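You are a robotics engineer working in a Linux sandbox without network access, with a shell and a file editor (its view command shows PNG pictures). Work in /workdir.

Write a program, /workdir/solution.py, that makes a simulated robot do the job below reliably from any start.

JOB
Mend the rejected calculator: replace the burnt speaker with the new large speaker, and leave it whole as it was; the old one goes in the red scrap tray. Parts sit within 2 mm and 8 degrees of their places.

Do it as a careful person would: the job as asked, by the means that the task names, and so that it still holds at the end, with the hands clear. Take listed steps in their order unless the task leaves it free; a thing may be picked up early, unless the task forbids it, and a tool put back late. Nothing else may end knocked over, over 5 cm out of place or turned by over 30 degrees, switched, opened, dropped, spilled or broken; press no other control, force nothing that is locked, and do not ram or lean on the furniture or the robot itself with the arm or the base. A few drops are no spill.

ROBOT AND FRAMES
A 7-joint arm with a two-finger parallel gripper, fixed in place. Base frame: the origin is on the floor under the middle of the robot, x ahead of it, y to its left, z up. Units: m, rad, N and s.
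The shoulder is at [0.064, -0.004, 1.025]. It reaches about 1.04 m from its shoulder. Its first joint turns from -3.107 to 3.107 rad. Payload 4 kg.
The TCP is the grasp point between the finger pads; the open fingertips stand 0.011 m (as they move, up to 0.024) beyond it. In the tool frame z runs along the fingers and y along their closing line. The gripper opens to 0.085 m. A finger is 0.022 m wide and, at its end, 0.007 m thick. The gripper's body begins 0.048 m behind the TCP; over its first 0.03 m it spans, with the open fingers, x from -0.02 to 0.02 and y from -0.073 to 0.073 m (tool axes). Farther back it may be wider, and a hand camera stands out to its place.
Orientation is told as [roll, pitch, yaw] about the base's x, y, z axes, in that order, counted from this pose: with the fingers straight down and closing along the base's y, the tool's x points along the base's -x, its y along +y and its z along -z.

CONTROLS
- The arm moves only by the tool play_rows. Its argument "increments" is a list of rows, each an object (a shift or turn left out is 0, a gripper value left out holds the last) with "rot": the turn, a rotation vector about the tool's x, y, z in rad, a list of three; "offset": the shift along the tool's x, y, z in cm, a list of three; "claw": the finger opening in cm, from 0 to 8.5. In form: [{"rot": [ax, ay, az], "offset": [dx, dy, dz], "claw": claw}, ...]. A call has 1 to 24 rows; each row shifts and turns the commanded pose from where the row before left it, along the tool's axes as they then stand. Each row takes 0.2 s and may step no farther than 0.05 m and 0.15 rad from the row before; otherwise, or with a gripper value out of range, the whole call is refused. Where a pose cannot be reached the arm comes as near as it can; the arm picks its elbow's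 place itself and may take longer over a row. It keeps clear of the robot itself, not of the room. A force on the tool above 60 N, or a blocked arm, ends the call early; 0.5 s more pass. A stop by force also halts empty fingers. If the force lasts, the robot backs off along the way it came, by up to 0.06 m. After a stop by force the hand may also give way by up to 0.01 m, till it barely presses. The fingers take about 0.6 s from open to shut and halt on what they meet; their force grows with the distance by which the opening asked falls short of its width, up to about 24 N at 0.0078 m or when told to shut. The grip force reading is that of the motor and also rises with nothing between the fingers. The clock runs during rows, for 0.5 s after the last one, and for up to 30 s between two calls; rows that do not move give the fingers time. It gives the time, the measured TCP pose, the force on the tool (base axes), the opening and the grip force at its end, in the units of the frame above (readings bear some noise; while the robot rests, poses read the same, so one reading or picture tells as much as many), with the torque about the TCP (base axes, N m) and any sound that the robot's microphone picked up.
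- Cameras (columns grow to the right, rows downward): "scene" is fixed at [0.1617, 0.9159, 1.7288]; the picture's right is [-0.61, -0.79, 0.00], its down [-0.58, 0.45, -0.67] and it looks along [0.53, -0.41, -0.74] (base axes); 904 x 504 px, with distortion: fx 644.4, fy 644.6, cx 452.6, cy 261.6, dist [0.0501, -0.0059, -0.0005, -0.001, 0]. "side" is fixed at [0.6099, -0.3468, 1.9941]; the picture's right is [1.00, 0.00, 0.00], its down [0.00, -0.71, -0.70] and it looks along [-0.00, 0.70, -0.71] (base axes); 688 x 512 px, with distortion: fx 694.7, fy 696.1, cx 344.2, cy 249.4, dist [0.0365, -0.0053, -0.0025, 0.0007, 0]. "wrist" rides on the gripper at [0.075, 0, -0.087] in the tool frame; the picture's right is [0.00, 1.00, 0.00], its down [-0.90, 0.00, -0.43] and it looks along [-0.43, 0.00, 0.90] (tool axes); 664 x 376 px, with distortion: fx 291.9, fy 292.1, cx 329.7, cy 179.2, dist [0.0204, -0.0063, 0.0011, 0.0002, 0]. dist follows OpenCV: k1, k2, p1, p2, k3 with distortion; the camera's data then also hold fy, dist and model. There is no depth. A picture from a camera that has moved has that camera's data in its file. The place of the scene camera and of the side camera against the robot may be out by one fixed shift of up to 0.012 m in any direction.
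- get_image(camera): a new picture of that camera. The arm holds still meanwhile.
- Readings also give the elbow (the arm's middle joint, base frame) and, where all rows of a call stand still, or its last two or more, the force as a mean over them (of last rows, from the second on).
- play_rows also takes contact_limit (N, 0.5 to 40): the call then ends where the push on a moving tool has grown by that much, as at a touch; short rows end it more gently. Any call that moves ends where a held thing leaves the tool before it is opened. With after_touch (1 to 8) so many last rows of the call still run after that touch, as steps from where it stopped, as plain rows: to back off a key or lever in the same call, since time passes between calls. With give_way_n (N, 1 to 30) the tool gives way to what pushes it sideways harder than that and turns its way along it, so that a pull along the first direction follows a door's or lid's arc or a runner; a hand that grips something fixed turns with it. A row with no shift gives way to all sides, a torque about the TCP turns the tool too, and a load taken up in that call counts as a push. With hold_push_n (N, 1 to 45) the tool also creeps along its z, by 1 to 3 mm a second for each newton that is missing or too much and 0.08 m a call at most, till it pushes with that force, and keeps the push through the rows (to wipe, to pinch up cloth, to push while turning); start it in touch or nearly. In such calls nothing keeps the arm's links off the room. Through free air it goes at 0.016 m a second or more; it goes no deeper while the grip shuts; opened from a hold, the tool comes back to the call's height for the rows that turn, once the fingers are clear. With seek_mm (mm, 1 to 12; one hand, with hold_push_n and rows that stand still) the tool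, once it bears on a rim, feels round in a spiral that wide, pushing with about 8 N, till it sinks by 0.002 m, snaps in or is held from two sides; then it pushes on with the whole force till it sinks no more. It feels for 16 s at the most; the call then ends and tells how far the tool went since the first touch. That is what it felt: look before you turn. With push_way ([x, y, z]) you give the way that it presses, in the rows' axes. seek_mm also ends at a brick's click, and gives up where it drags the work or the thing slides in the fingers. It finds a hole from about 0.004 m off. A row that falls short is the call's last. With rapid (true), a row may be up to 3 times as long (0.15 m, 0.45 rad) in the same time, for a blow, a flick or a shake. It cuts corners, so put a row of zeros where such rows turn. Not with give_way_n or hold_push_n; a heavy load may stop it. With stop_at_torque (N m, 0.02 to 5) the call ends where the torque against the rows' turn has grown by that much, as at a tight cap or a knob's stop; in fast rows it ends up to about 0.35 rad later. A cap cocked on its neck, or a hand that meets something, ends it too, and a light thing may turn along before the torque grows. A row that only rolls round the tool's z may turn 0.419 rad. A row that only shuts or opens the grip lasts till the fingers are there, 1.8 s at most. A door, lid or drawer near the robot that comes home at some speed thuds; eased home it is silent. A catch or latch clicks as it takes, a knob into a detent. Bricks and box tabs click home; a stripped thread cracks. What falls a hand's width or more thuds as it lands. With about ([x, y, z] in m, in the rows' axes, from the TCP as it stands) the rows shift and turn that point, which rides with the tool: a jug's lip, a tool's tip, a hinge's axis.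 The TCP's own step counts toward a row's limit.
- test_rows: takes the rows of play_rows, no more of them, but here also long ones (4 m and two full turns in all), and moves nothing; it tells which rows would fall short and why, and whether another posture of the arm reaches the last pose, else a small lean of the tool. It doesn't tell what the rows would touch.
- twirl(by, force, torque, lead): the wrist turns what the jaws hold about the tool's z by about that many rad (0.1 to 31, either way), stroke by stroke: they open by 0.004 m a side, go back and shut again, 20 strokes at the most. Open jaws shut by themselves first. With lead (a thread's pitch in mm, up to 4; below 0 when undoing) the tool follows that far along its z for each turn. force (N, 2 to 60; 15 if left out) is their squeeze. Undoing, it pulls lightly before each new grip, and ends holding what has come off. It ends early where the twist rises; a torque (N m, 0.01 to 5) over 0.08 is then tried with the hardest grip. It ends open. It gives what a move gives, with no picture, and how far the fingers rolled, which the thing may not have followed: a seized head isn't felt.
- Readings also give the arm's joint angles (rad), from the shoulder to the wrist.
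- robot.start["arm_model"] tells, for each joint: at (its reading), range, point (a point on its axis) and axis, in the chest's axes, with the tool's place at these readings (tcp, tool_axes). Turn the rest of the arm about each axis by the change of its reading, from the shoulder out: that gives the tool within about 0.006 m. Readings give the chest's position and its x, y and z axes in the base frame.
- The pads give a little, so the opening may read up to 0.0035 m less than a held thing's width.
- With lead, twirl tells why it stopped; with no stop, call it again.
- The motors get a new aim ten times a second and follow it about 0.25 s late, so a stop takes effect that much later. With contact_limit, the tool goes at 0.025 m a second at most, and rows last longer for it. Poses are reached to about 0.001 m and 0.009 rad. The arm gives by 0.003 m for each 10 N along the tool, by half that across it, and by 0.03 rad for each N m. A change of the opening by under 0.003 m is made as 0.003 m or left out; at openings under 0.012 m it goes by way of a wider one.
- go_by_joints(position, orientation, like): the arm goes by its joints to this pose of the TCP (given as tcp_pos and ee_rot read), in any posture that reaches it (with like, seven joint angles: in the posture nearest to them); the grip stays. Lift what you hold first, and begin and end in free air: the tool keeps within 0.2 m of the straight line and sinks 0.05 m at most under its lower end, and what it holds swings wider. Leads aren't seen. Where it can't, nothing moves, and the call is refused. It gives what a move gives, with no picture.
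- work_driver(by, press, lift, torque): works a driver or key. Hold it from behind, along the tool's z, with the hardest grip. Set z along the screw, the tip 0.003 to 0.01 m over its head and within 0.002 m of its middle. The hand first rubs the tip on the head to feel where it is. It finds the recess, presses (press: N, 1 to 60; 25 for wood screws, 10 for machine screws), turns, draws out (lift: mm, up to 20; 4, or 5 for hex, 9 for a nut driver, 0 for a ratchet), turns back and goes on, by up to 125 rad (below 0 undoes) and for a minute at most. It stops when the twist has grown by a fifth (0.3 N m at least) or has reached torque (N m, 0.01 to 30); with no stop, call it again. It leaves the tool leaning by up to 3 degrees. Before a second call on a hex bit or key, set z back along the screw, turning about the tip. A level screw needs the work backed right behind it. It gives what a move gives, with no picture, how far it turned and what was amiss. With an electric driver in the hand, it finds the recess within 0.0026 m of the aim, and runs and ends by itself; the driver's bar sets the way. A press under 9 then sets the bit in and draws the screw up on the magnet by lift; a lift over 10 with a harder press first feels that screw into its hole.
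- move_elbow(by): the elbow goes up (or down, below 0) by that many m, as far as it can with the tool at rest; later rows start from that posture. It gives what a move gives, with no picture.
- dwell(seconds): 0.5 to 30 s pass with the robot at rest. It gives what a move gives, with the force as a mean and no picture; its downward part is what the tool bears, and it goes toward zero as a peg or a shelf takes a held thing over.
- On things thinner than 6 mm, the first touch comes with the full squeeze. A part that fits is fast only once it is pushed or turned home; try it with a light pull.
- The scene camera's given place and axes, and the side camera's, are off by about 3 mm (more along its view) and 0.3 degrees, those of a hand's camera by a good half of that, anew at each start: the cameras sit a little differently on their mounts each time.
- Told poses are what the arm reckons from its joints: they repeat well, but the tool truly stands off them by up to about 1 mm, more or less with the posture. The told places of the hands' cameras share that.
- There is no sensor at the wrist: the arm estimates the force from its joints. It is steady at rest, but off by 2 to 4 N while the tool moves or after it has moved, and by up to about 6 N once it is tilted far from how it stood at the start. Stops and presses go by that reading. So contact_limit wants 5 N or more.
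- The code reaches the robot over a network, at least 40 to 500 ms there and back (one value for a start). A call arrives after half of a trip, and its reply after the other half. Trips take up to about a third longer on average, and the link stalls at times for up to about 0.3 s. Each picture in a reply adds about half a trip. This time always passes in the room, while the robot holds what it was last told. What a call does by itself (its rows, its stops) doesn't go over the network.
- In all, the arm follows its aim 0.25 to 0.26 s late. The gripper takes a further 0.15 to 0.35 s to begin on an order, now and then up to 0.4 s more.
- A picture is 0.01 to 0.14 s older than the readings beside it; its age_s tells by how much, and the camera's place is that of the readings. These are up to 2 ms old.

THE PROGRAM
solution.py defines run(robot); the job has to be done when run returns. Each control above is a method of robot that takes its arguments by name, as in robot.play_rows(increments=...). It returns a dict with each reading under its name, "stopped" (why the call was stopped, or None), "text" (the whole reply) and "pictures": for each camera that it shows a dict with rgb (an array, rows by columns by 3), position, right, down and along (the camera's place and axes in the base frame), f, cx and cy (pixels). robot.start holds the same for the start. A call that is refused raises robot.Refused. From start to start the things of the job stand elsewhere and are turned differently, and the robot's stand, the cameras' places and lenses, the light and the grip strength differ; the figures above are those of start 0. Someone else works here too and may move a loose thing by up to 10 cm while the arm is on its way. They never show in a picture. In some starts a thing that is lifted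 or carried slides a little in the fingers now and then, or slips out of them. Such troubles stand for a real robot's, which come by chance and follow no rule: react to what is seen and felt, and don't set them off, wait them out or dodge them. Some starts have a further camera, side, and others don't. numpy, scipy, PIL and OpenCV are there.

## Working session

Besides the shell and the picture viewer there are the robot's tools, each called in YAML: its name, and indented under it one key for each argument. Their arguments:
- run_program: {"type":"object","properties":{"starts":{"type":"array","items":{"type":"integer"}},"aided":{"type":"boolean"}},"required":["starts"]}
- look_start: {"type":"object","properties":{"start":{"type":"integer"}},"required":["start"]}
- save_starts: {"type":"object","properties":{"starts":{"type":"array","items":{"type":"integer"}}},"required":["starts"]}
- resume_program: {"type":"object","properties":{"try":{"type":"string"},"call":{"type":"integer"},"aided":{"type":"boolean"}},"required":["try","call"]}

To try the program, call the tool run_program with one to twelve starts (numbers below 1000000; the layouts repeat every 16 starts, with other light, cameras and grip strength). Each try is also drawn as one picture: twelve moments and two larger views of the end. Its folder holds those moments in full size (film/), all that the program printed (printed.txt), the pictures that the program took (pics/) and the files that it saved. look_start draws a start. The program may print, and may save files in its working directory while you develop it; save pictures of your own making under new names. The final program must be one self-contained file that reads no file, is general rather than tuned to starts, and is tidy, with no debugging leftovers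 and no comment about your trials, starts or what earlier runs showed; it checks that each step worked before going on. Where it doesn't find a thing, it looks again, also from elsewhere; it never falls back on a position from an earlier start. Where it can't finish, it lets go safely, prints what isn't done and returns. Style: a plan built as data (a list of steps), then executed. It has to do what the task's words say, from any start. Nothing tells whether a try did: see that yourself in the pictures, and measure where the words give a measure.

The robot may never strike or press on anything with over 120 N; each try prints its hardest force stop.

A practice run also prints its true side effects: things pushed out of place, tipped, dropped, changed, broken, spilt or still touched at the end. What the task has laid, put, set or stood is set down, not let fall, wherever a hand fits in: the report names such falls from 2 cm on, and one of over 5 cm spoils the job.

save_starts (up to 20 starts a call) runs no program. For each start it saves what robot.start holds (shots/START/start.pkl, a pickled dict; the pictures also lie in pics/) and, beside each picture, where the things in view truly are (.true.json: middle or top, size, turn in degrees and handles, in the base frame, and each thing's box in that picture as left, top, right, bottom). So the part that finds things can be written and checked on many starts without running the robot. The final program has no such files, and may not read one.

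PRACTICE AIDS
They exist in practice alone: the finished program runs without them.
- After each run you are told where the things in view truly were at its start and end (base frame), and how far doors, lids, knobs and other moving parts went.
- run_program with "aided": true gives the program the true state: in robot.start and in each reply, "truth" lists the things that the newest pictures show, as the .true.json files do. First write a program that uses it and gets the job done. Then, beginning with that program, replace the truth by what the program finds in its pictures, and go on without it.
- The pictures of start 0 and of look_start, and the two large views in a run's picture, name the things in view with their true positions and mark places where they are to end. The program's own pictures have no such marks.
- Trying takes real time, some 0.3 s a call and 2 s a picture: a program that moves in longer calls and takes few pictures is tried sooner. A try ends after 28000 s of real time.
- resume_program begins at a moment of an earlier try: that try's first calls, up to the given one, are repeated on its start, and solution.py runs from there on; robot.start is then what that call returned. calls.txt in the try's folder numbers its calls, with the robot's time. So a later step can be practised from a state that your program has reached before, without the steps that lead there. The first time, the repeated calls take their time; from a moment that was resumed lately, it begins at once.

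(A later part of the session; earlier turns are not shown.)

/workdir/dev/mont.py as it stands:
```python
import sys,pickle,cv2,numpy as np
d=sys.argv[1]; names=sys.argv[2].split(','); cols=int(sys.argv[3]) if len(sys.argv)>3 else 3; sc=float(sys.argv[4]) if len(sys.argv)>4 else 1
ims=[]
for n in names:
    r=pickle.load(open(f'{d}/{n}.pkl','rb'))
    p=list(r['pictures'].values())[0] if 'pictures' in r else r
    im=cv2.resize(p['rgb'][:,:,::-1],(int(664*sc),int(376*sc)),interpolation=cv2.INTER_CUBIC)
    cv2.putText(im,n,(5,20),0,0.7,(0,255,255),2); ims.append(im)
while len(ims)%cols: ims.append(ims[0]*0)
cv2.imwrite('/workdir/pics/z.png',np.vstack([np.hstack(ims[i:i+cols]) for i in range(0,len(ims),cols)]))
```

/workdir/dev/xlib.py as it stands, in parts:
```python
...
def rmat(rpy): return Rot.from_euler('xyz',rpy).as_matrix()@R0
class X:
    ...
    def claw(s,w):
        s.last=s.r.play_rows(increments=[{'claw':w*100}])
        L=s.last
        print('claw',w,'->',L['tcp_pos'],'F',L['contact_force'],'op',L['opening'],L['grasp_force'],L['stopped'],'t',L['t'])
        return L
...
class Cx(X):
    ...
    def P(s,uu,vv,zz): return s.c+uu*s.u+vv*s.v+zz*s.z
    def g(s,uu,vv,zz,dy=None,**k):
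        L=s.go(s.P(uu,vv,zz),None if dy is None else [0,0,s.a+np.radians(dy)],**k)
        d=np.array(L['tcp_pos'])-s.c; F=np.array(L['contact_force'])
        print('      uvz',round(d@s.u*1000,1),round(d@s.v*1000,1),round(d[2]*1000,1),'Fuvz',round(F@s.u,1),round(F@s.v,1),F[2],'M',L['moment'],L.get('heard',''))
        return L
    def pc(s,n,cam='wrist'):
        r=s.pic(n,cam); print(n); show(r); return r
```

View /workdir/pics/z.png

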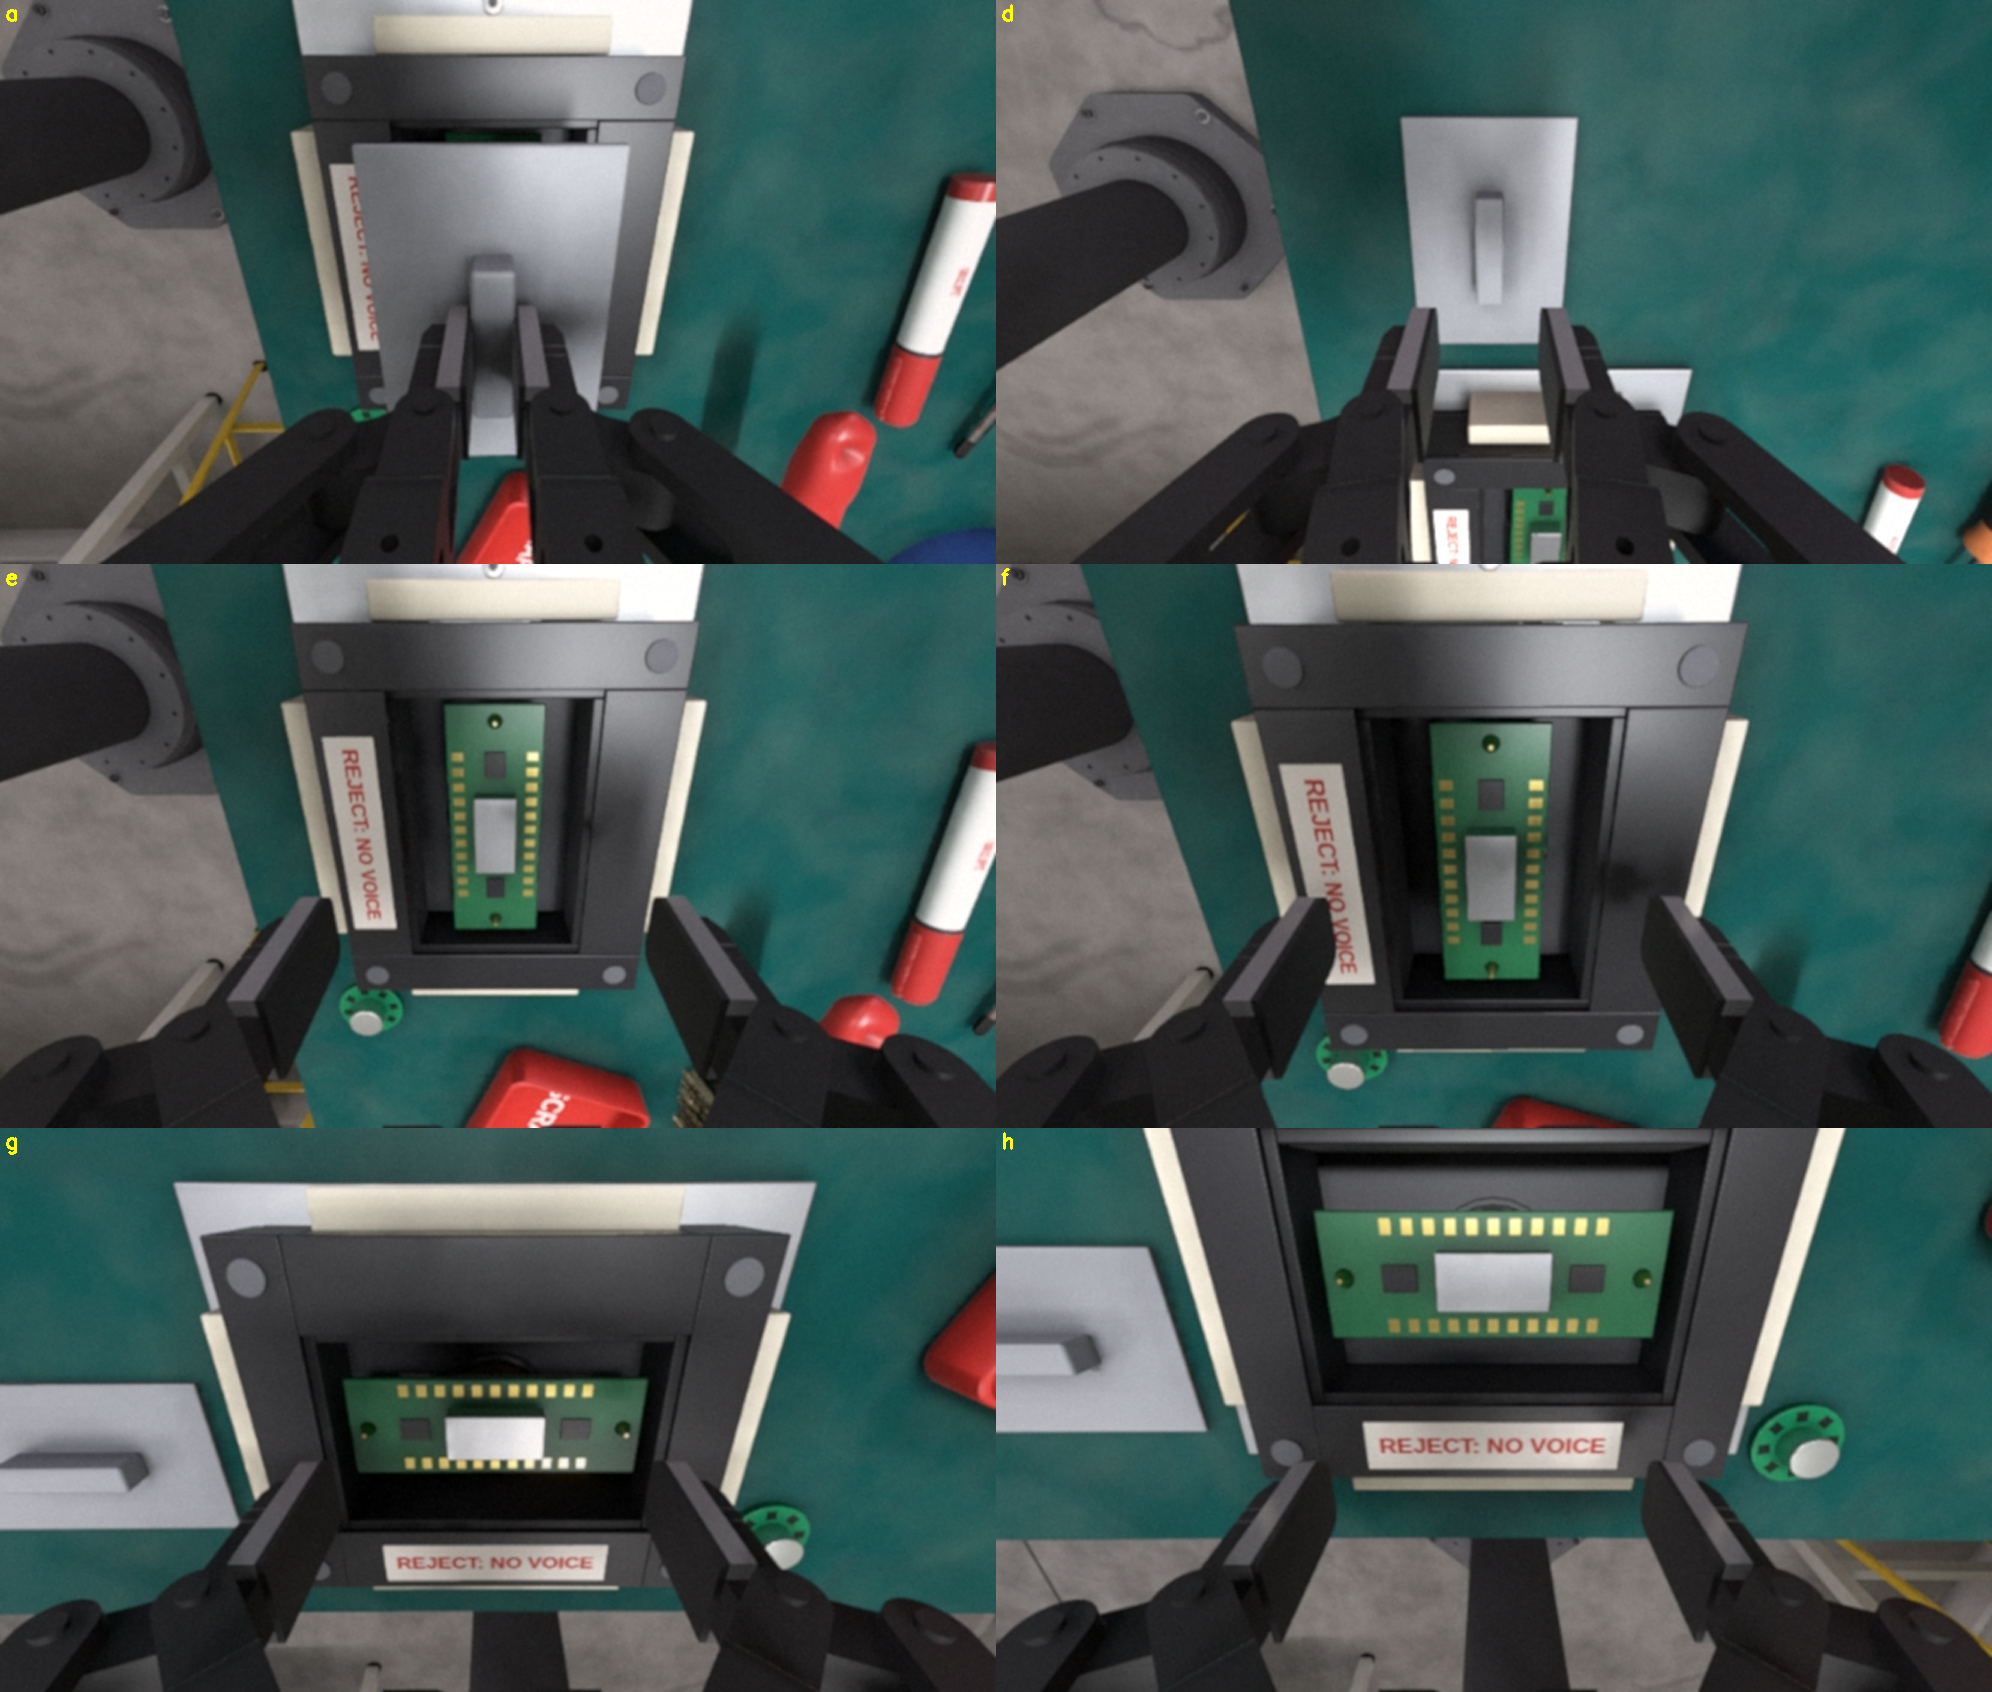

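```bash
cd /workdir; cat > dev/e6.py <<'EOF'
def run(robot):
    x=Cx(robot); x.p=x.P(0,0,0.85); x.R=rmat([0,0,x.a])
    x.g(0,0,0.84,claw=0.028,hold=2)
    x.g(0,0,0.80,step=0.005,contact_limit=6); x.pc('a')
    z=x.last['tcp_pos'][2]
    x.g(0,0,z+0.001)
    x.claw(0); x.pc('b')
    for h in (0.003,0.005,0.008,0.012):
        x.g(0,0,z+h,step=0.001,hold=1); x.pc('c%d'%(h*1000))
    x.g(0,0,0.87); x.pc('d')
    x.g(-0.17,0.05,0.87)
    x.g(-0.17,0.05,0.80)
    x.g(-0.17,0.05,0.77,step=0.005,contact_limit=6)
    x.claw(0.03); x.pc('e')
    x.g(-0.17,0.05,0.86); x.pc('f')
    x.g(0,0,0.86,claw=0.085,dy=0)
    x.g(0,0,0.83); x.pc('g')
    x.g(0,0,0.83,dy=-90); x.pc('h')
    x.g(0,-0.05,0.83,dy=-90); x.pc('i')
    x.g(0,0,0.85,dy=0)
EOF
cat dev/xlib.py dev/e6.py > solution.py; tail -2 runs/006_start0/calls.txt
```

```text
46 44.5 s get_image
47 48.1 s play_rows
```

resume_program:
  try: "006_start0"
  call: 47
  aided: true

```text
start 0: the program ran to its end; ended at 81 s after 31 calls; force stops 0; side effects: rp case was pushed out of place; picture: runs/007_start0/film.png
truly, at the start (base frame, m): large speaker middle [0.501, 0.382, 0.767], turned -126.0 degrees; service hatch middle [0.463, 0.52, 0.804], turned -45.0 degrees; red scrap tray top [0.643, 0.385, 0.764], turned -67.0 degrees; rejected calculator middle [0.463, 0.52, 0.783], turned -45.0 degrees; scrap tray middle [0.643, 0.385, 0.772], turned -67.0 degrees
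truly, at the end (base frame, m): large speaker middle [0.501, 0.382, 0.767], turned -126.0 degrees; voice board middle [0.398, 0.642, 0.805], turned -47.0 degrees; service hatch middle [0.32, 0.617, 0.768], turned -44.0 degrees; red scrap tray top [0.643, 0.385, 0.764], turned -67.0 degrees; rejected calculator middle [0.399, 0.64, 0.797], turned -47.0 degrees; scrap tray middle [0.643, 0.385, 0.772], turned -67.0 degrees; marker pen middle [0.643, 0.644, 0.769], turned -39.0 degrees; hand brush middle [0.7, 0.488, 0.799], turned -42.0 degrees; cross screwdriver middle [0.693, 0.693, 0.775], turned -49.0 degrees; top drawer unit drawer middle [0.546, 0.631, 0.503], slid to 0.0 (shut 0.0, open 0.455); pliers middle [0.745, 0.743, 0.768], turned -37.0 degrees; desk fan speed dial middle [0.473, 0.908, 0.807], turned to 0.0 degrees (shut 0.0, open 120.0); masking tape middle [0.891, 0.566, 0.772], turned -45.0 degrees; desk fan middle [0.542, 0.92, 0.959], turned -80.0 degrees
truly, parts that move: top drawer unit drawer slides from 0 (shut) to 455 (open) mm: 0 at the start, 0 to 0 on the way, 0 at the end; desk fan speed dial turns from 0 (shut) to 120 (open) degrees: 0 at the start, 0 to 0 on the way, 0 at the end; desk fan vanes turns from 0 (shut) to 180 (open) degrees: 0 at the start, 0 to 0 on the way, 0 at the end
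09, -0.794] F [0.5, -2.4, -0.6] op 0.03 0.0 None t 69.2 None
      uvz -143.5 40.6 840.3 Fuvz 2.1 -1.3 -0.6 M [0.24, -0.01, 0.07] 
f
     large speaker [0.501, 0.382, 0.767] [0.036, 0.036, 0.014] -126.0 0 [0.76, 0.774] 
     voice board [0.398, 0.64, 0.805] [0.098, 0.036, 0.01] -45.0 14 [0.788, 0.823] 
     service hatch [0.322, 0.619, 0.768] [0.109, 0.071, 0.016] -45.0 0 [0.76, 0.776] 
     rejected calculator [0.399, 0.639, 0.797] [0.15, 0.125, 0.035] -45.0 14 [0.76, 0.835] 
go [0.463 0.52  0.86 ] -> [0.4753, 0.4948, 0.8402] [0.009, 0.011, -0.784] F [0.0, 0.7, -1.3] op 0.0851 0.0 None t 71.4 None
      uvz 26.5 -9.1 840.2 Fuvz -0.5 0.5 -1.3 M [-0.01, 0.02, -0.14] 
go [0.463 0.52  0.83 ] -> [0.4761, 0.495, 0.8099] [0.002, 0.005, -0.784] F [-0.4, -1.9, -1.0] op 0.0851 0.1 None t 72.4 None
      uvz 26.9 -8.4 809.9 Fuvz 1.1 -1.6 -1.0 M [0.32, -0.13, 0.07] 
g
     large speaker [0.501, 0.382, 0.767] [0.036, 0.036, 0.014] -126.0 0 [0.76, 0.774] 
     voice board [0.398, 0.642, 0.805] [0.098, 0.036, 0.01] -47.0 14 [0.788, 0.822] 
     service hatch [0.32, 0.617, 0.768] [0.109, 0.071, 0.016] -44.0 0 [0.76, 0.776] 
     rejected calculator [0.399, 0.64, 0.797] [0.15, 0.125, 0.035] -47.0 14 [0.76, 0.835] 
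go [0.463 0.52  0.83 ] -> [0.4755, 0.4957, 0.8095] [-0.003, 0.007, -2.358] F [-0.9, -1.4, 0.4] op 0.0851 0.1 None t 75.9 None
      uvz 26.0 -8.3 809.5 Fuvz 0.4 -1.6 0.4 M [0.28, -0.21, -0.09] 
h
     large speaker [0.501, 0.382, 0.767] [0.036, 0.036, 0.014] -126.0 0 [0.76, 0.774] 
     voice board [0.398, 0.642, 0.805] [0.098, 0.036, 0.01] -47.0 14 [0.788, 0.822] 
     service hatch [0.32, 0.617, 0.768] [0.109, 0.071, 0.016] -44.0 0 [0.76, 0.776] 
     rejected calculator [0.399, 0.64, 0.797] [0.15, 0.125, 0.035] -47.0 14 [0.76, 0.835] 
go [0.4276 0.4846 0.83  ] -> [0.4404, 0.4601, 0.8102] [-0.006, 0.011, -2.355] F [0.4, -1.4, 0.3] op 0.0851 0.0 None t 77.1 None
      uvz 26.4 -58.3 810.2 Fuvz 1.3 -0.7 0.3 M [0.19, 0.2, -0.01] 
i
     large speaker [0.501, 0.382, 0.767] [0.036, 0.036, 0.014] -126.0 0 [0.76, 0.774] 
     voice board [0.398, 0.642, 0.805] [0.098, 0.036, 0.01] -47.0 14 [0.788, 0.822] 
     service hatch [0.32, 0.617, 0.768] [0.109, 0.071, 0.016] -44.0 0 [0.76, 0.776] 
     rejected calculator [0.399, 0.64, 0.797] [0.15, 0.125, 0.035] -47.0 14 [0.76, 0.835] 
go [0.463 0.52  0.85 ] -> [0.4757, 0.4949, 0.8293] [0.001, 0.002, -0.78] F [-0.1, -0.6, -1.2] op 0.0851 0.1 None t 80.7 None
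      uvz 26.7 -8.8 829.3 Fuvz 0.4 -0.5 -1.2 M [0.17, -0.02, 0.04]
```

```bash
cd /workdir; cat runs/007*/printed.txt | grep -v "large speaker\|hatch\|^go.*None t"; python3 dev/mont.py runs/007_start0 a,d,f,g,h,i 2 1.5
```

```text
      uvz -0.8 -0.0 839.9 Fuvz 0.7 -1.0 0.6 M [0.24, -0.16, 0.0] 
go [0.463 0.52  0.8  ] -> [0.4627, 0.5196, 0.8119] [-0.002, -0.002, -0.79] F [-1.8, 0.8, 2.0] op 0.0277 0.0 stopped in row 8: the force on the tool changed by as much as was asked; the commanded pose now lies on the row's line, as far along as the tool got t 51.5 None
      uvz 0.1 -0.5 811.9 Fuvz -1.8 -0.7 2.0 M [-0.2, -0.28, 0.06] 
a
     voice board [0.463, 0.52, 0.791] [0.098, 0.036, 0.01] -45.0 0 [0.786, 0.796] 
     rejected calculator [0.463, 0.52, 0.783] [0.15, 0.125, 0.035] -45.0 0 [0.765, 0.8] 
      uvz 0.1 -0.3 812.7 Fuvz -0.7 0.6 0.4 M [-0.11, -0.08, 0.03] 
claw 0 -> [0.4634, 0.5204, 0.8131] F [-1.8, -2.7, -0.4] op 0.016 23.6 None t 53.7
b
     voice board [0.463, 0.52, 0.791] [0.098, 0.036, 0.01] -45.0 0 [0.786, 0.796] 
     rejected calculator [0.463, 0.52, 0.783] [0.15, 0.125, 0.035] -45.0 0 [0.765, 0.8] 
      uvz 0.2 0.4 813.6 Fuvz 0.5 -0.4 -4.2 M [0.11, -0.02, -0.03] 
c3
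     voice board [0.463, 0.52, 0.792] [0.098, 0.036, 0.01] -45.0 0 [0.787, 0.796] 
     rejected calculator [0.463, 0.52, 0.783] [0.15, 0.125, 0.035] -45.0 0 [0.766, 0.801] 
      uvz 0.0 0.4 816.1 Fuvz 1.6 -1.6 -4.4 M [0.28, 0.0, -0.06] 
c5
     voice board [0.463, 0.52, 0.794] [0.098, 0.036, 0.01] -45.0 0 [0.789, 0.799] 
     rejected calculator [0.463, 0.52, 0.786] [0.15, 0.125, 0.035] -45.0 0 [0.768, 0.803] 
      uvz 0.1 0.4 818.2 Fuvz 1.4 1.1 -2.8 M [0.05, 0.22, -0.07] 
c8
     voice board [0.463, 0.52, 0.796] [0.098, 0.036, 0.01] -45.0 0 [0.791, 0.801] 
     rejected calculator [0.463, 0.52, 0.788] [0.15, 0.125, 0.035] -45.0 0 [0.77, 0.806] 
      uvz -0.0 -0.3 823.7 Fuvz 0.1 0.2 -3.7 M [0.07, -0.08, -0.11] 
c12
     voice board [0.463, 0.52, 0.801] [0.098, 0.036, 0.01] -45.0 0 [0.797, 0.806] 
     rejected calculator [0.463, 0.52, 0.793] [0.15, 0.125, 0.035] -45.0 0 [0.775, 0.811] 
      uvz -0.7 -0.0 869.4 Fuvz -0.7 -0.6 -2.5 M [0.24, -0.33, 0.0] 
d
     voice board [0.463, 0.52, 0.847] [0.098, 0.036, 0.01] -45.0 0 [0.842, 0.852] 
     rejected calculator [0.463, 0.52, 0.839] [0.15, 0.125, 0.035] -45.0 0 [0.821, 0.857] 
      uvz -126.3 36.1 870.2 Fuvz -0.4 -1.1 -2.7 M [0.04, -0.29, -0.11] 
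      uvz -129.1 37.3 832.5 Fuvz 1.6 -6.6 34.6 M [-0.65, 0.08, -0.08] 
go [0.3781 0.6756 0.77  ] -> [0.3985, 0.6388, 0.8328] [0.017, -0.011, -0.794] F [0.1, -1.1, 0.1] op 0.016 23.4 stopped in row 3: the force on the tool changed by as much as was asked; the commanded pose now lies on the row's line, as far along as the tool got t 66.4 None
      uvz -129.6 38.4 832.8 Fuvz 0.8 -0.7 0.1 M [-0.25, -0.01, 0.11] 
claw 0.03 -> [0.3984, 0.6383, 0.8306] F [0.1, -1.2, 0.3] op 0.03 0.0 None t 67.6
e
     voice board [0.398, 0.64, 0.805] [0.098, 0.036, 0.01] -45.0 14 [0.788, 0.823] 
     rejected calculator [0.399, 0.639, 0.797] [0.15, 0.125, 0.035] -45.0 14 [0.76, 0.835] 
      uvz -143.5 40.6 840.3 Fuvz 2.1 -1.3 -0.6 M [0.24, -0.01, 0.07] 
f
     voice board [0.398, 0.64, 0.805] [0.098, 0.036, 0.01] -45.0 14 [0.788, 0.823] 
     rejected calculator [0.399, 0.639, 0.797] [0.15, 0.125, 0.035] -45.0 14 [0.76, 0.835] 
      uvz 26.5 -9.1 840.2 Fuvz -0.5 0.5 -1.3 M [-0.01, 0.02, -0.14] 
      uvz 26.9 -8.4 809.9 Fuvz 1.1 -1.6 -1.0 M [0.32, -0.13, 0.07] 
g
     voice board [0.398, 0.642, 0.805] [0.098, 0.036, 0.01] -47.0 14 [0.788, 0.822] 
     rejected calculator [0.399, 0.64, 0.797] [0.15, 0.125, 0.035] -47.0 14 [0.76, 0.835] 
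      uvz 26.0 -8.3 809.5 Fuvz 0.4 -1.6 0.4 M [0.28, -0.21, -0.09] 
h
     voice board [0.398, 0.642, 0.805] [0.098, 0.036, 0.01] -47.0 14 [0.788, 0.822] 
     rejected calculator [0.399, 0.64, 0.797] [0.15, 0.125, 0.035] -47.0 14 [0.76, 0.835] 
      uvz 26.4 -58.3 810.2 Fuvz 1.3 -0.7 0.3 M [0.19, 0.2, -0.01] 
i
     voice board [0.398, 0.642, 0.805] [0.098, 0.036, 0.01] -47.0 14 [0.788, 0.822] 
     rejected calculator [0.399, 0.64, 0.797] [0.15, 0.125, 0.035] -47.0 14 [0.76, 0.835] 
      uvz 26.7 -8.8 829.3 Fuvz 0.4 -0.5 -1.2 M [0.17, -0.02, 0.04] 
```

View /workdir/pics/z.png

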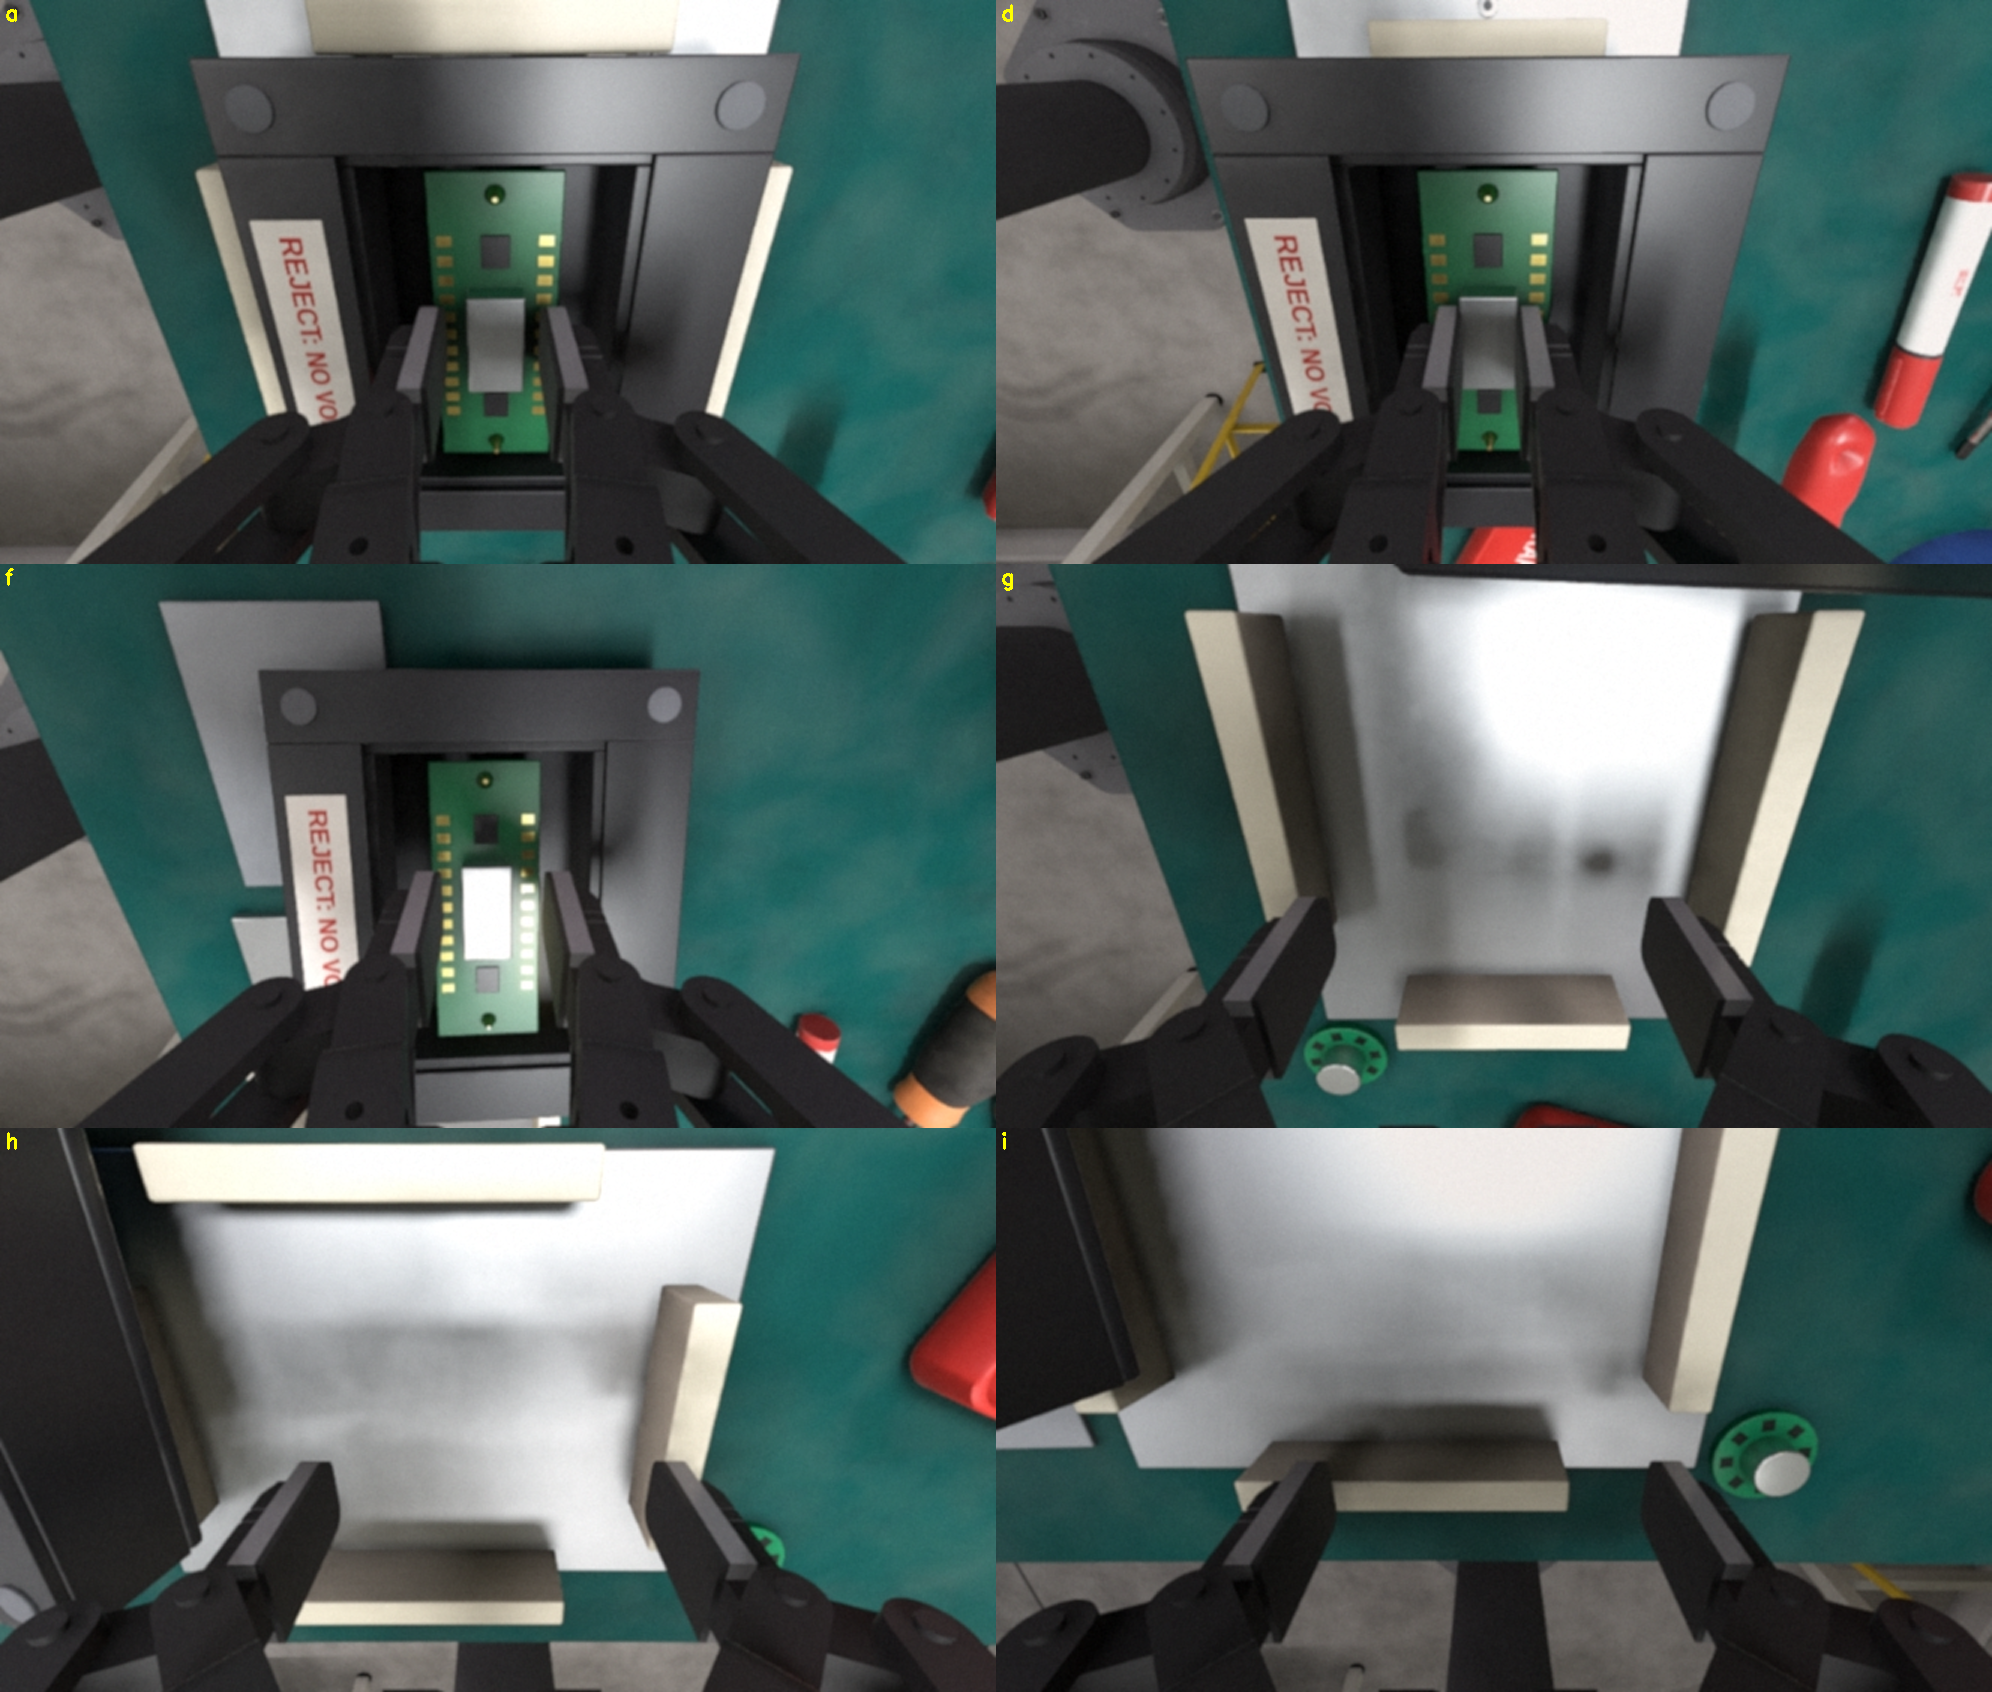

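```bash
cd /workdir; cat > dev/xlib.py <<'EOF'
import numpy as np, cv2, pickle, math
from scipy.spatial.transform import Rotation as Rot
R0=np.diag([-1.,1,-1])
def rmat(rpy): return Rot.from_euler('xyz',rpy).as_matrix()@R0
SH={'service hatch':'H','rejected calculator':'C','voice board':'B','speaker retainer':'R','burnt speaker':'O','large speaker':'N'}
class Cx:
    def __init__(s,robot,c=(0.463,0.52),at=None,dy=0):
        s.r=robot; s.last=robot.start
        s.c=np.array([c[0],c[1],0.]); s.a=a=np.radians(-45)
        s.u=np.array([np.cos(a),np.sin(a),0]); s.v=np.array([-np.sin(a),np.cos(a),0]); s.z=np.array([0,0,1.])
        s.sync(); s.watch='HCBRON'
        if at is not None: s.p=s.P(*at); s.R=rmat([0,0,a+np.radians(dy)])
    def sync(s):
        s.p=np.array(s.last['tcp_pos']); s.R=rmat(s.last['ee_rot'])
    def P(s,uu,vv,zz): return s.c+uu*s.u+vv*s.v+zz*s.z
    def tr(s,r):
        o=''
        for t in r.get('truth',[]):
            if t['name'] in SH and SH[t['name']] in s.watch:
                d=np.array(t['centre'])-s.c
                o+=f" {SH[t['name']]}({d@s.u*1000:.0f},{d@s.v*1000:.0f},{t['foot_top_z'][0]*1000:.0f}-{t['foot_top_z'][1]*1000:.0f},y{t['yaw']+45:.0f},t{t['tilt']})"
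        return o
    def rep(s,tag):
        L=s.last; d=np.array(L['tcp_pos'])-s.c; F=np.array(L['contact_force']); M=np.array(L['moment'])
        w=Rot.from_matrix(rmat(L['ee_rot'])@rmat([0,0,s.a]).T).as_rotvec()
        ex=[k[:14] for k in L if k.startswith('out of')]
        print(f"{tag:26s} {d@s.u*1000:6.1f} {d@s.v*1000:6.1f} {d[2]*1000:6.1f} r({w@s.u:.3f},{w@s.v:.3f},{w[2]:.3f}) F({F@s.u:.1f},{F@s.v:.1f},{F[2]:.1f}) M({M@s.u:.2f},{M@s.v:.2f},{M[2]:.2f}) op {L['opening']*1000:.1f} {L['grasp_force']}",(L['stopped'] or '')[:40],ex or '',L.get('heard',''),s.tr(L))
    def go(s,p,R=None,claw=None,step=0.04,rstep=0.12,hold=0,tag='',**kw):
        p=np.array(p,float); R=s.R if R is None else R
        rv=Rot.from_matrix(s.R.T@R).as_rotvec()
        n=max(1,int(np.ceil(max(np.linalg.norm(p-s.p)/step,np.linalg.norm(rv)/rstep)-1e-6)))
        rows=[];Rc=s.R;d=(p-s.p)/n
        for i in range(n):
            row={'rot':list(rv/n),'offset':list(Rc.T@d*100)}
            if claw is not None: row['claw']=claw*100
            rows.append(row); Rc=Rc@Rot.from_rotvec(rv/n).as_matrix()
        rows+=[{'offset':[0,0,0]}]*hold
        short=False
        for i in range(0,len(rows),24):
            s.last=s.r.play_rows(increments=rows[i:i+24],**kw)
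            short=s.last['stopped'] or any(k.startswith('out of') for k in s.last)
            if short: break
        s.p,s.R=p,R
        s.rep(tag)
        if short: s.sync()
        return s.last
    def g(s,uu,vv,zz,dy=None,ru=0,rv=0,**k):
        R=None if dy is None else Rot.from_rotvec(np.radians(ru)*s.u+np.radians(rv)*s.v).as_matrix()@rmat([0,0,s.a+np.radians(dy)])
        return s.go(s.P(uu,vv,zz),R,tag=f'g {uu*1000:.1f} {vv*1000:.1f} {zz*1000:.1f} {dy}',**k)
    def claw(s,w):
        s.last=s.r.play_rows(increments=[{'claw':w*100}]); s.rep(f'claw {w}')
        return s.last
    def pc(s,name,cam='wrist'):
        r=s.r.get_image(camera=cam)
        pickle.dump({**r,'reading':{k:v for k,v in s.last.items() if k!='pictures'}},open(name+'.pkl','wb'))
        print('pic',name,s.tr(r))
        return r
EOF
cat > dev/e6.py <<'EOF'
def run(robot):
    x=Cx(robot,at=(0,0,0.85)); x.watch='CBR'
    x.g(0,0,0.84,claw=0.028,hold=2)
    x.g(0,0,0.8135,step=0.01,hold=1)
    x.claw(0); x.pc('b')
    x.g(0,0.007,0.8135,step=0.002,hold=1)
    for k in range(1,16):
        L=x.g(0,0.007,0.8135+0.001*k,step=0.001,hold=0)
        if 'heard' in L: break
    x.pc('c')
    x.g(0,0,0.8135+0.001*k); x.pc('c2')
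    x.g(0,0,0.84,step=0.005); r=x.pc('d')
    if [t for t in r['truth'] if t['name']=='rejected calculator'][0]['centre'][2]>0.79: return
    x.g(0,0,0.86)
    x.g(-0.29,-0.07,0.86)
    x.g(-0.29,-0.07,0.80)
    x.g(-0.29,-0.07,0.77,step=0.005,contact_limit=6)
    x.claw(0.03); x.pc('e')
    x.g(-0.29,-0.07,0.86); x.pc('f')
    x.g(0,0,0.86,claw=0.085,dy=0)
    x.g(0,0,0.83); x.pc('g')
    x.g(0,0,0.83,dy=-90); x.pc('h')
    x.g(0,-0.05,0.83,dy=-90); x.pc('i')
    x.g(0,0,0.85,dy=0)
EOF
cat dev/xlib.py dev/e6.py > solution.py
```

```text
(no output)
```

resume_program:
  try: "006_start0"
  call: 47
  aided: true

```text
start 0: the program ran to its end; ended at 80 s after 31 calls; force stops 0; side effects: none; picture: runs/008_start0/film.png
truly, at the start (base frame, m): large speaker middle [0.501, 0.382, 0.767], turned -126.0 degrees; service hatch middle [0.463, 0.52, 0.804], turned -45.0 degrees; red scrap tray top [0.643, 0.385, 0.764], turned -67.0 degrees; rejected calculator middle [0.463, 0.52, 0.783], turned -45.0 degrees; scrap tray middle [0.643, 0.385, 0.772], turned -67.0 degrees
truly, at the end (base frame, m): large speaker middle [0.501, 0.382, 0.767], turned -126.0 degrees; speaker retainer middle [0.463, 0.52, 0.779], turned -45.0 degrees; voice board middle [0.209, 0.675, 0.765], turned -45.0 degrees; service hatch middle [0.322, 0.619, 0.768], turned -45.0 degrees; burnt speaker middle [0.463, 0.52, 0.777], turned -45.0 degrees; red scrap tray top [0.643, 0.385, 0.764], turned -67.0 degrees; rejected calculator middle [0.463, 0.52, 0.783], turned -45.0 degrees; marker pen middle [0.643, 0.644, 0.769], turned -39.0 degrees; scrap tray middle [0.643, 0.385, 0.772], turned -67.0 degrees; hand brush middle [0.7, 0.488, 0.799], turned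 -42.0 degrees; cross screwdriver middle [0.693, 0.693, 0.775], turned -49.0 degrees; pliers middle [0.745, 0.743, 0.768], turned -37.0 degrees; top drawer unit drawer middle [0.546, 0.631, 0.503], slid to 0.0 (shut 0.0, open 0.455); desk fan speed dial middle [0.473, 0.908, 0.807], turned to 0.0 degrees (shut 0.0, open 120.0); desk fan middle [0.542, 0.92, 0.959], turned -80.0 degrees; desk fan vanes middle [0.501, 0.913, 1.025], turned to 0.0 degrees (shut 0.0, open 180.0)
truly, parts that move: top drawer unit drawer slides from 0 (shut) to 455 (open) mm: 0 at the start, 0 to 0 on the way, 0 at the end; desk fan speed dial turns from 0 (shut) to 120 (open) degrees: 0 at the start, 0 to 0 on the way, 0 at the end; desk fan vanes turns from 0 (shut) to 180 (open) degrees: 0 at the start, 0 to 0 on the way, 0 at the end
,t1) C(0,0,765-800,y0,t0)
pic d  R(0,0,774-784,y0,t0) B(0,0,813-823,y0,t1) C(0,0,765-800,y0,t0)
g 0.0 0.0 860.0 None         -0.4   -0.9  860.0 r(-0.001,0.000,-0.006) F(1.0,0.7,0.7) M(0.18,0.23,0.02) op 16.0 23.6     R(0,0,774-784,y0,t0) B(-0,-1,832-842,y0,t1) C(0,0,765-800,y0,t0)
g -290.0 -70.0 860.0 None  -290.2  -70.6  858.7 r(-0.005,-0.002,-0.005) F(0.1,-0.6,-0.2) M(0.14,-0.06,-0.09) op 16.0 24.2     R(0,0,774-784,y0,t0) B(-290,-71,831-841,y0,t0) C(0,0,765-800,y0,t0)
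g -290.0 -70.0 800.0 None  -290.2  -69.7  800.7 r(0.000,0.000,-0.004) F(0.4,-1.3,1.1) M(0.16,-0.01,0.01) op 16.0 24.0     R(0,0,774-784,y0,t0) B(-290,-69,773-783,y0,t1) C(0,0,765-800,y0,t0)
g -290.0 -70.0 770.0 None  -289.8  -69.8  787.7 r(-0.004,-0.002,-0.004) F(-0.7,-1.0,1.2) M(0.04,-0.20,0.08) op 16.0 23.3 stopped in row 5: the force on the tool     R(0,0,774-784,y0,t0) B(-289,-70,760-770,y0,t0) C(0,0,765-800,y0,t0)
claw 0.03                  -289.8  -69.8  787.6 r(-0.004,-0.002,-0.004) F(-1.1,-0.7,0.8) M(0.07,-0.20,0.06) op 30.0 0.1     R(0,0,774-784,y0,t0) B(-289,-70,760-769,y0,t0) C(0,0,765-800,y0,t0)
pic e  B(-289,-70,760-769,y0,t0) C(0,0,765-800,y0,t0)
g -290.0 -70.0 860.0 None  -289.9  -70.4  860.8 r(-0.002,0.000,-0.004) F(0.4,-1.5,0.4) M(0.10,0.03,0.01) op 30.0 0.0     B(-289,-70,760-769,y0,t0) C(0,0,765-800,y0,t0)
pic f  B(-289,-70,760-769,y0,t0) C(0,0,765-800,y0,t0)
g 0.0 0.0 860.0 0            -1.1   -0.7  858.9 r(-0.000,0.003,0.000) F(1.1,-0.4,1.0) M(0.26,0.28,-0.10) op 85.1 0.1     B(-289,-70,760-769,y0,t0) C(0,0,765-800,y0,t0)
g 0.0 0.0 830.0 None         -0.1    0.3  830.0 r(-0.000,-0.002,-0.002) F(1.4,-0.0,1.1) M(0.18,0.25,0.00) op 85.1 0.1     B(-289,-70,760-769,y0,t0) C(0,0,765-800,y0,t0)
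pic g  R(0,0,774-784,y0,t0) B(-289,-70,760-769,y0,t0) C(0,0,765-800,y0,t0)
g 0.0 0.0 830.0 -90          -0.5    0.1  830.2 r(-0.001,0.007,-1.568) F(-0.4,-1.2,0.7) M(0.24,-0.07,-0.07) op 85.1 0.0     R(0,0,774-784,y0,t0) B(-289,-70,760-769,y0,t0) C(0,0,765-800,y0,t0)
pic h  R(0,0,774-784,y0,t0) B(-289,-70,760-769,y0,t0) C(0,0,765-800,y0,t0)
g 0.0 -50.0 830.0 -90        -0.8  -50.3  829.4 r(-0.000,0.008,-1.566) F(0.4,-0.3,1.1) M(-0.06,0.21,0.12) op 85.1 0.0     R(0,0,774-784,y0,t0) B(-289,-70,760-769,y0,t0) C(0,0,765-800,y0,t0)
pic i  R(0,0,774-784,y0,t0) B(-289,-70,760-769,y0,t0) C(0,0,765-800,y0,t0)
g 0.0 0.0 850.0 0            -0.1    0.6  849.3 r(0.002,-0.002,0.006) F(1.6,-1.2,-0.7) M(0.11,0.23,0.04) op 85.1 0.1     R(0,0,774-784,y0,t0) B(-289,-70,760-769,y0,t0) C(0,0,765-800,y0,t0)
```

```bash
cd /workdir; head -22 runs/008*/printed.txt ; python3 dev/mont.py runs/008_start0 c,d,f,g,h,i 2 1.5
```

```text
g 0.0 0.0 840.0 None         -0.8   -0.0  839.9 r(-0.003,-0.002,-0.005) F(0.7,-1.0,0.6) M(0.28,0.06,0.00) op 28.0 0.1     B(0,0,786-796,y0,t0) C(0,0,765-800,y0,t0)
g 0.0 0.0 813.5 None         -0.2    0.1  813.6 r(-0.002,-0.002,-0.005) F(1.6,-0.1,2.4) M(0.16,0.22,0.06) op 28.0 0.0     B(0,0,786-796,y0,t0) C(0,0,765-800,y0,t0)
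claw 0                       -0.1    0.1  813.8 r(-0.002,-0.002,-0.005) F(0.4,-0.2,2.8) M(0.24,0.01,0.04) op 16.0 23.9     B(0,0,786-796,y0,t0) C(0,0,765-800,y0,t0)
pic b  B(0,0,786-796,y0,t0) C(0,0,765-800,y0,t0)
g 0.0 7.0 813.5 None         -0.3    0.7  813.5 r(-0.016,-0.002,-0.002) F(1.9,-13.8,5.3) M(0.18,0.08,0.07) op 16.0 23.4     B(0,0,786-796,y0,t0) C(0,0,765-800,y0,t0)
g 0.0 7.0 814.5 None         -0.3    0.7  813.5 r(-0.016,-0.002,-0.002) F(1.8,-13.4,4.0) M(0.21,0.08,0.07) op 16.0 23.5     B(0,0,786-796,y0,t0) C(0,0,765-800,y0,t0)
g 0.0 7.0 815.5 None         -0.3    0.7  813.5 r(-0.017,-0.002,-0.002) F(1.7,-12.7,2.8) M(0.21,0.09,0.07) op 16.0 23.9     B(0,0,786-796,y0,t0) C(0,0,765-800,y0,t0)
g 0.0 7.0 816.5 None         -0.3    0.7  813.6 r(-0.017,-0.002,-0.002) F(1.6,-12.0,1.3) M(0.20,0.08,0.06) op 16.0 24.1     B(0,0,786-796,y0,t0) C(0,0,765-800,y0,t0)
g 0.0 7.0 817.5 None         -0.2    0.8  813.6 r(-0.017,-0.002,-0.002) F(1.5,-11.4,0.2) M(0.19,0.09,0.05) op 16.0 24.2     B(0,0,786-796,y0,t0) C(0,0,765-800,y0,t0)
g 0.0 7.0 818.5 None         -0.4    1.2  815.3 r(-0.021,-0.002,-0.002) F(0.6,-7.8,0.7) M(-0.18,-0.04,-0.01) op 16.0 23.5   pop  B(-1,1,787-797,y0,t0) C(0,0,765-800,y0,t0)
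pic c  B(-1,1,787-797,y0,t0) C(0,0,765-800,y0,t0)
g 0.0 0.0 818.5 None         -0.1   -0.3  818.0 r(-0.001,-0.002,-0.006) F(0.7,0.4,2.5) M(0.01,0.16,-0.03) op 16.0 23.4     B(0,0,790-800,y0,t1) C(0,0,765-800,y0,t0)
pic c2  B(0,0,790-800,y0,t1) C(0,0,765-800,y0,t0)
g 0.0 0.0 840.0 None         -0.4    0.1  840.3 r(-0.001,0.000,-0.006) F(0.2,-0.9,0.2) M(0.18,0.05,0.00) op 16.0 24.2     B(0,0,813-822,y0,t1) C(0,0,765-800,y0,t0)
pic d  R(0,0,774-784,y0,t0) B(0,0,813-823,y0,t1) C(0,0,765-800,y0,t0)
g 0.0 0.0 860.0 None         -0.4   -0.9  860.0 r(-0.001,0.000,-0.006) F(1.0,0.7,0.7) M(0.18,0.23,0.02) op 16.0 23.6     R(0,0,774-784,y0,t0) B(-0,-1,832-842,y0,t1) C(0,0,765-800,y0,t0)
g -290.0 -70.0 860.0 None  -290.2  -70.6  858.7 r(-0.005,-0.002,-0.005) F(0.1,-0.6,-0.2) M(0.14,-0.06,-0.09) op 16.0 24.2     R(0,0,774-784,y0,t0) B(-290,-71,831-841,y0,t0) C(0,0,765-800,y0,t0)
g -290.0 -70.0 800.0 None  -290.2  -69.7  800.7 r(0.000,0.000,-0.004) F(0.4,-1.3,1.1) M(0.16,-0.01,0.01) op 16.0 24.0     R(0,0,774-784,y0,t0) B(-290,-69,773-783,y0,t1) C(0,0,765-800,y0,t0)
g -290.0 -70.0 770.0 None  -289.8  -69.8  787.7 r(-0.004,-0.002,-0.004) F(-0.7,-1.0,1.2) M(0.04,-0.20,0.08) op 16.0 23.3 stopped in row 5: the force on the tool     R(0,0,774-784,y0,t0) B(-289,-70,760-770,y0,t0) C(0,0,765-800,y0,t0)
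claw 0.03                  -289.8  -69.8  787.6 r(-0.004,-0.002,-0.004) F(-1.1,-0.7,0.8) M(0.07,-0.20,0.06) op 30.0 0.1     R(0,0,774-784,y0,t0) B(-289,-70,760-769,y0,t0) C(0,0,765-800,y0,t0)
pic e  B(-289,-70,760-769,y0,t0) C(0,0,765-800,y0,t0)
g -290.0 -70.0 860.0 None  -289.9  -70.4  860.8 r(-0.002,0.000,-0.004) F(0.4,-1.5,0.4) M(0.10,0.03,0.01) op 30.0 0.0     B(-289,-70,760-769,y0,t0) C(0,0,765-800,y0,t0)
```

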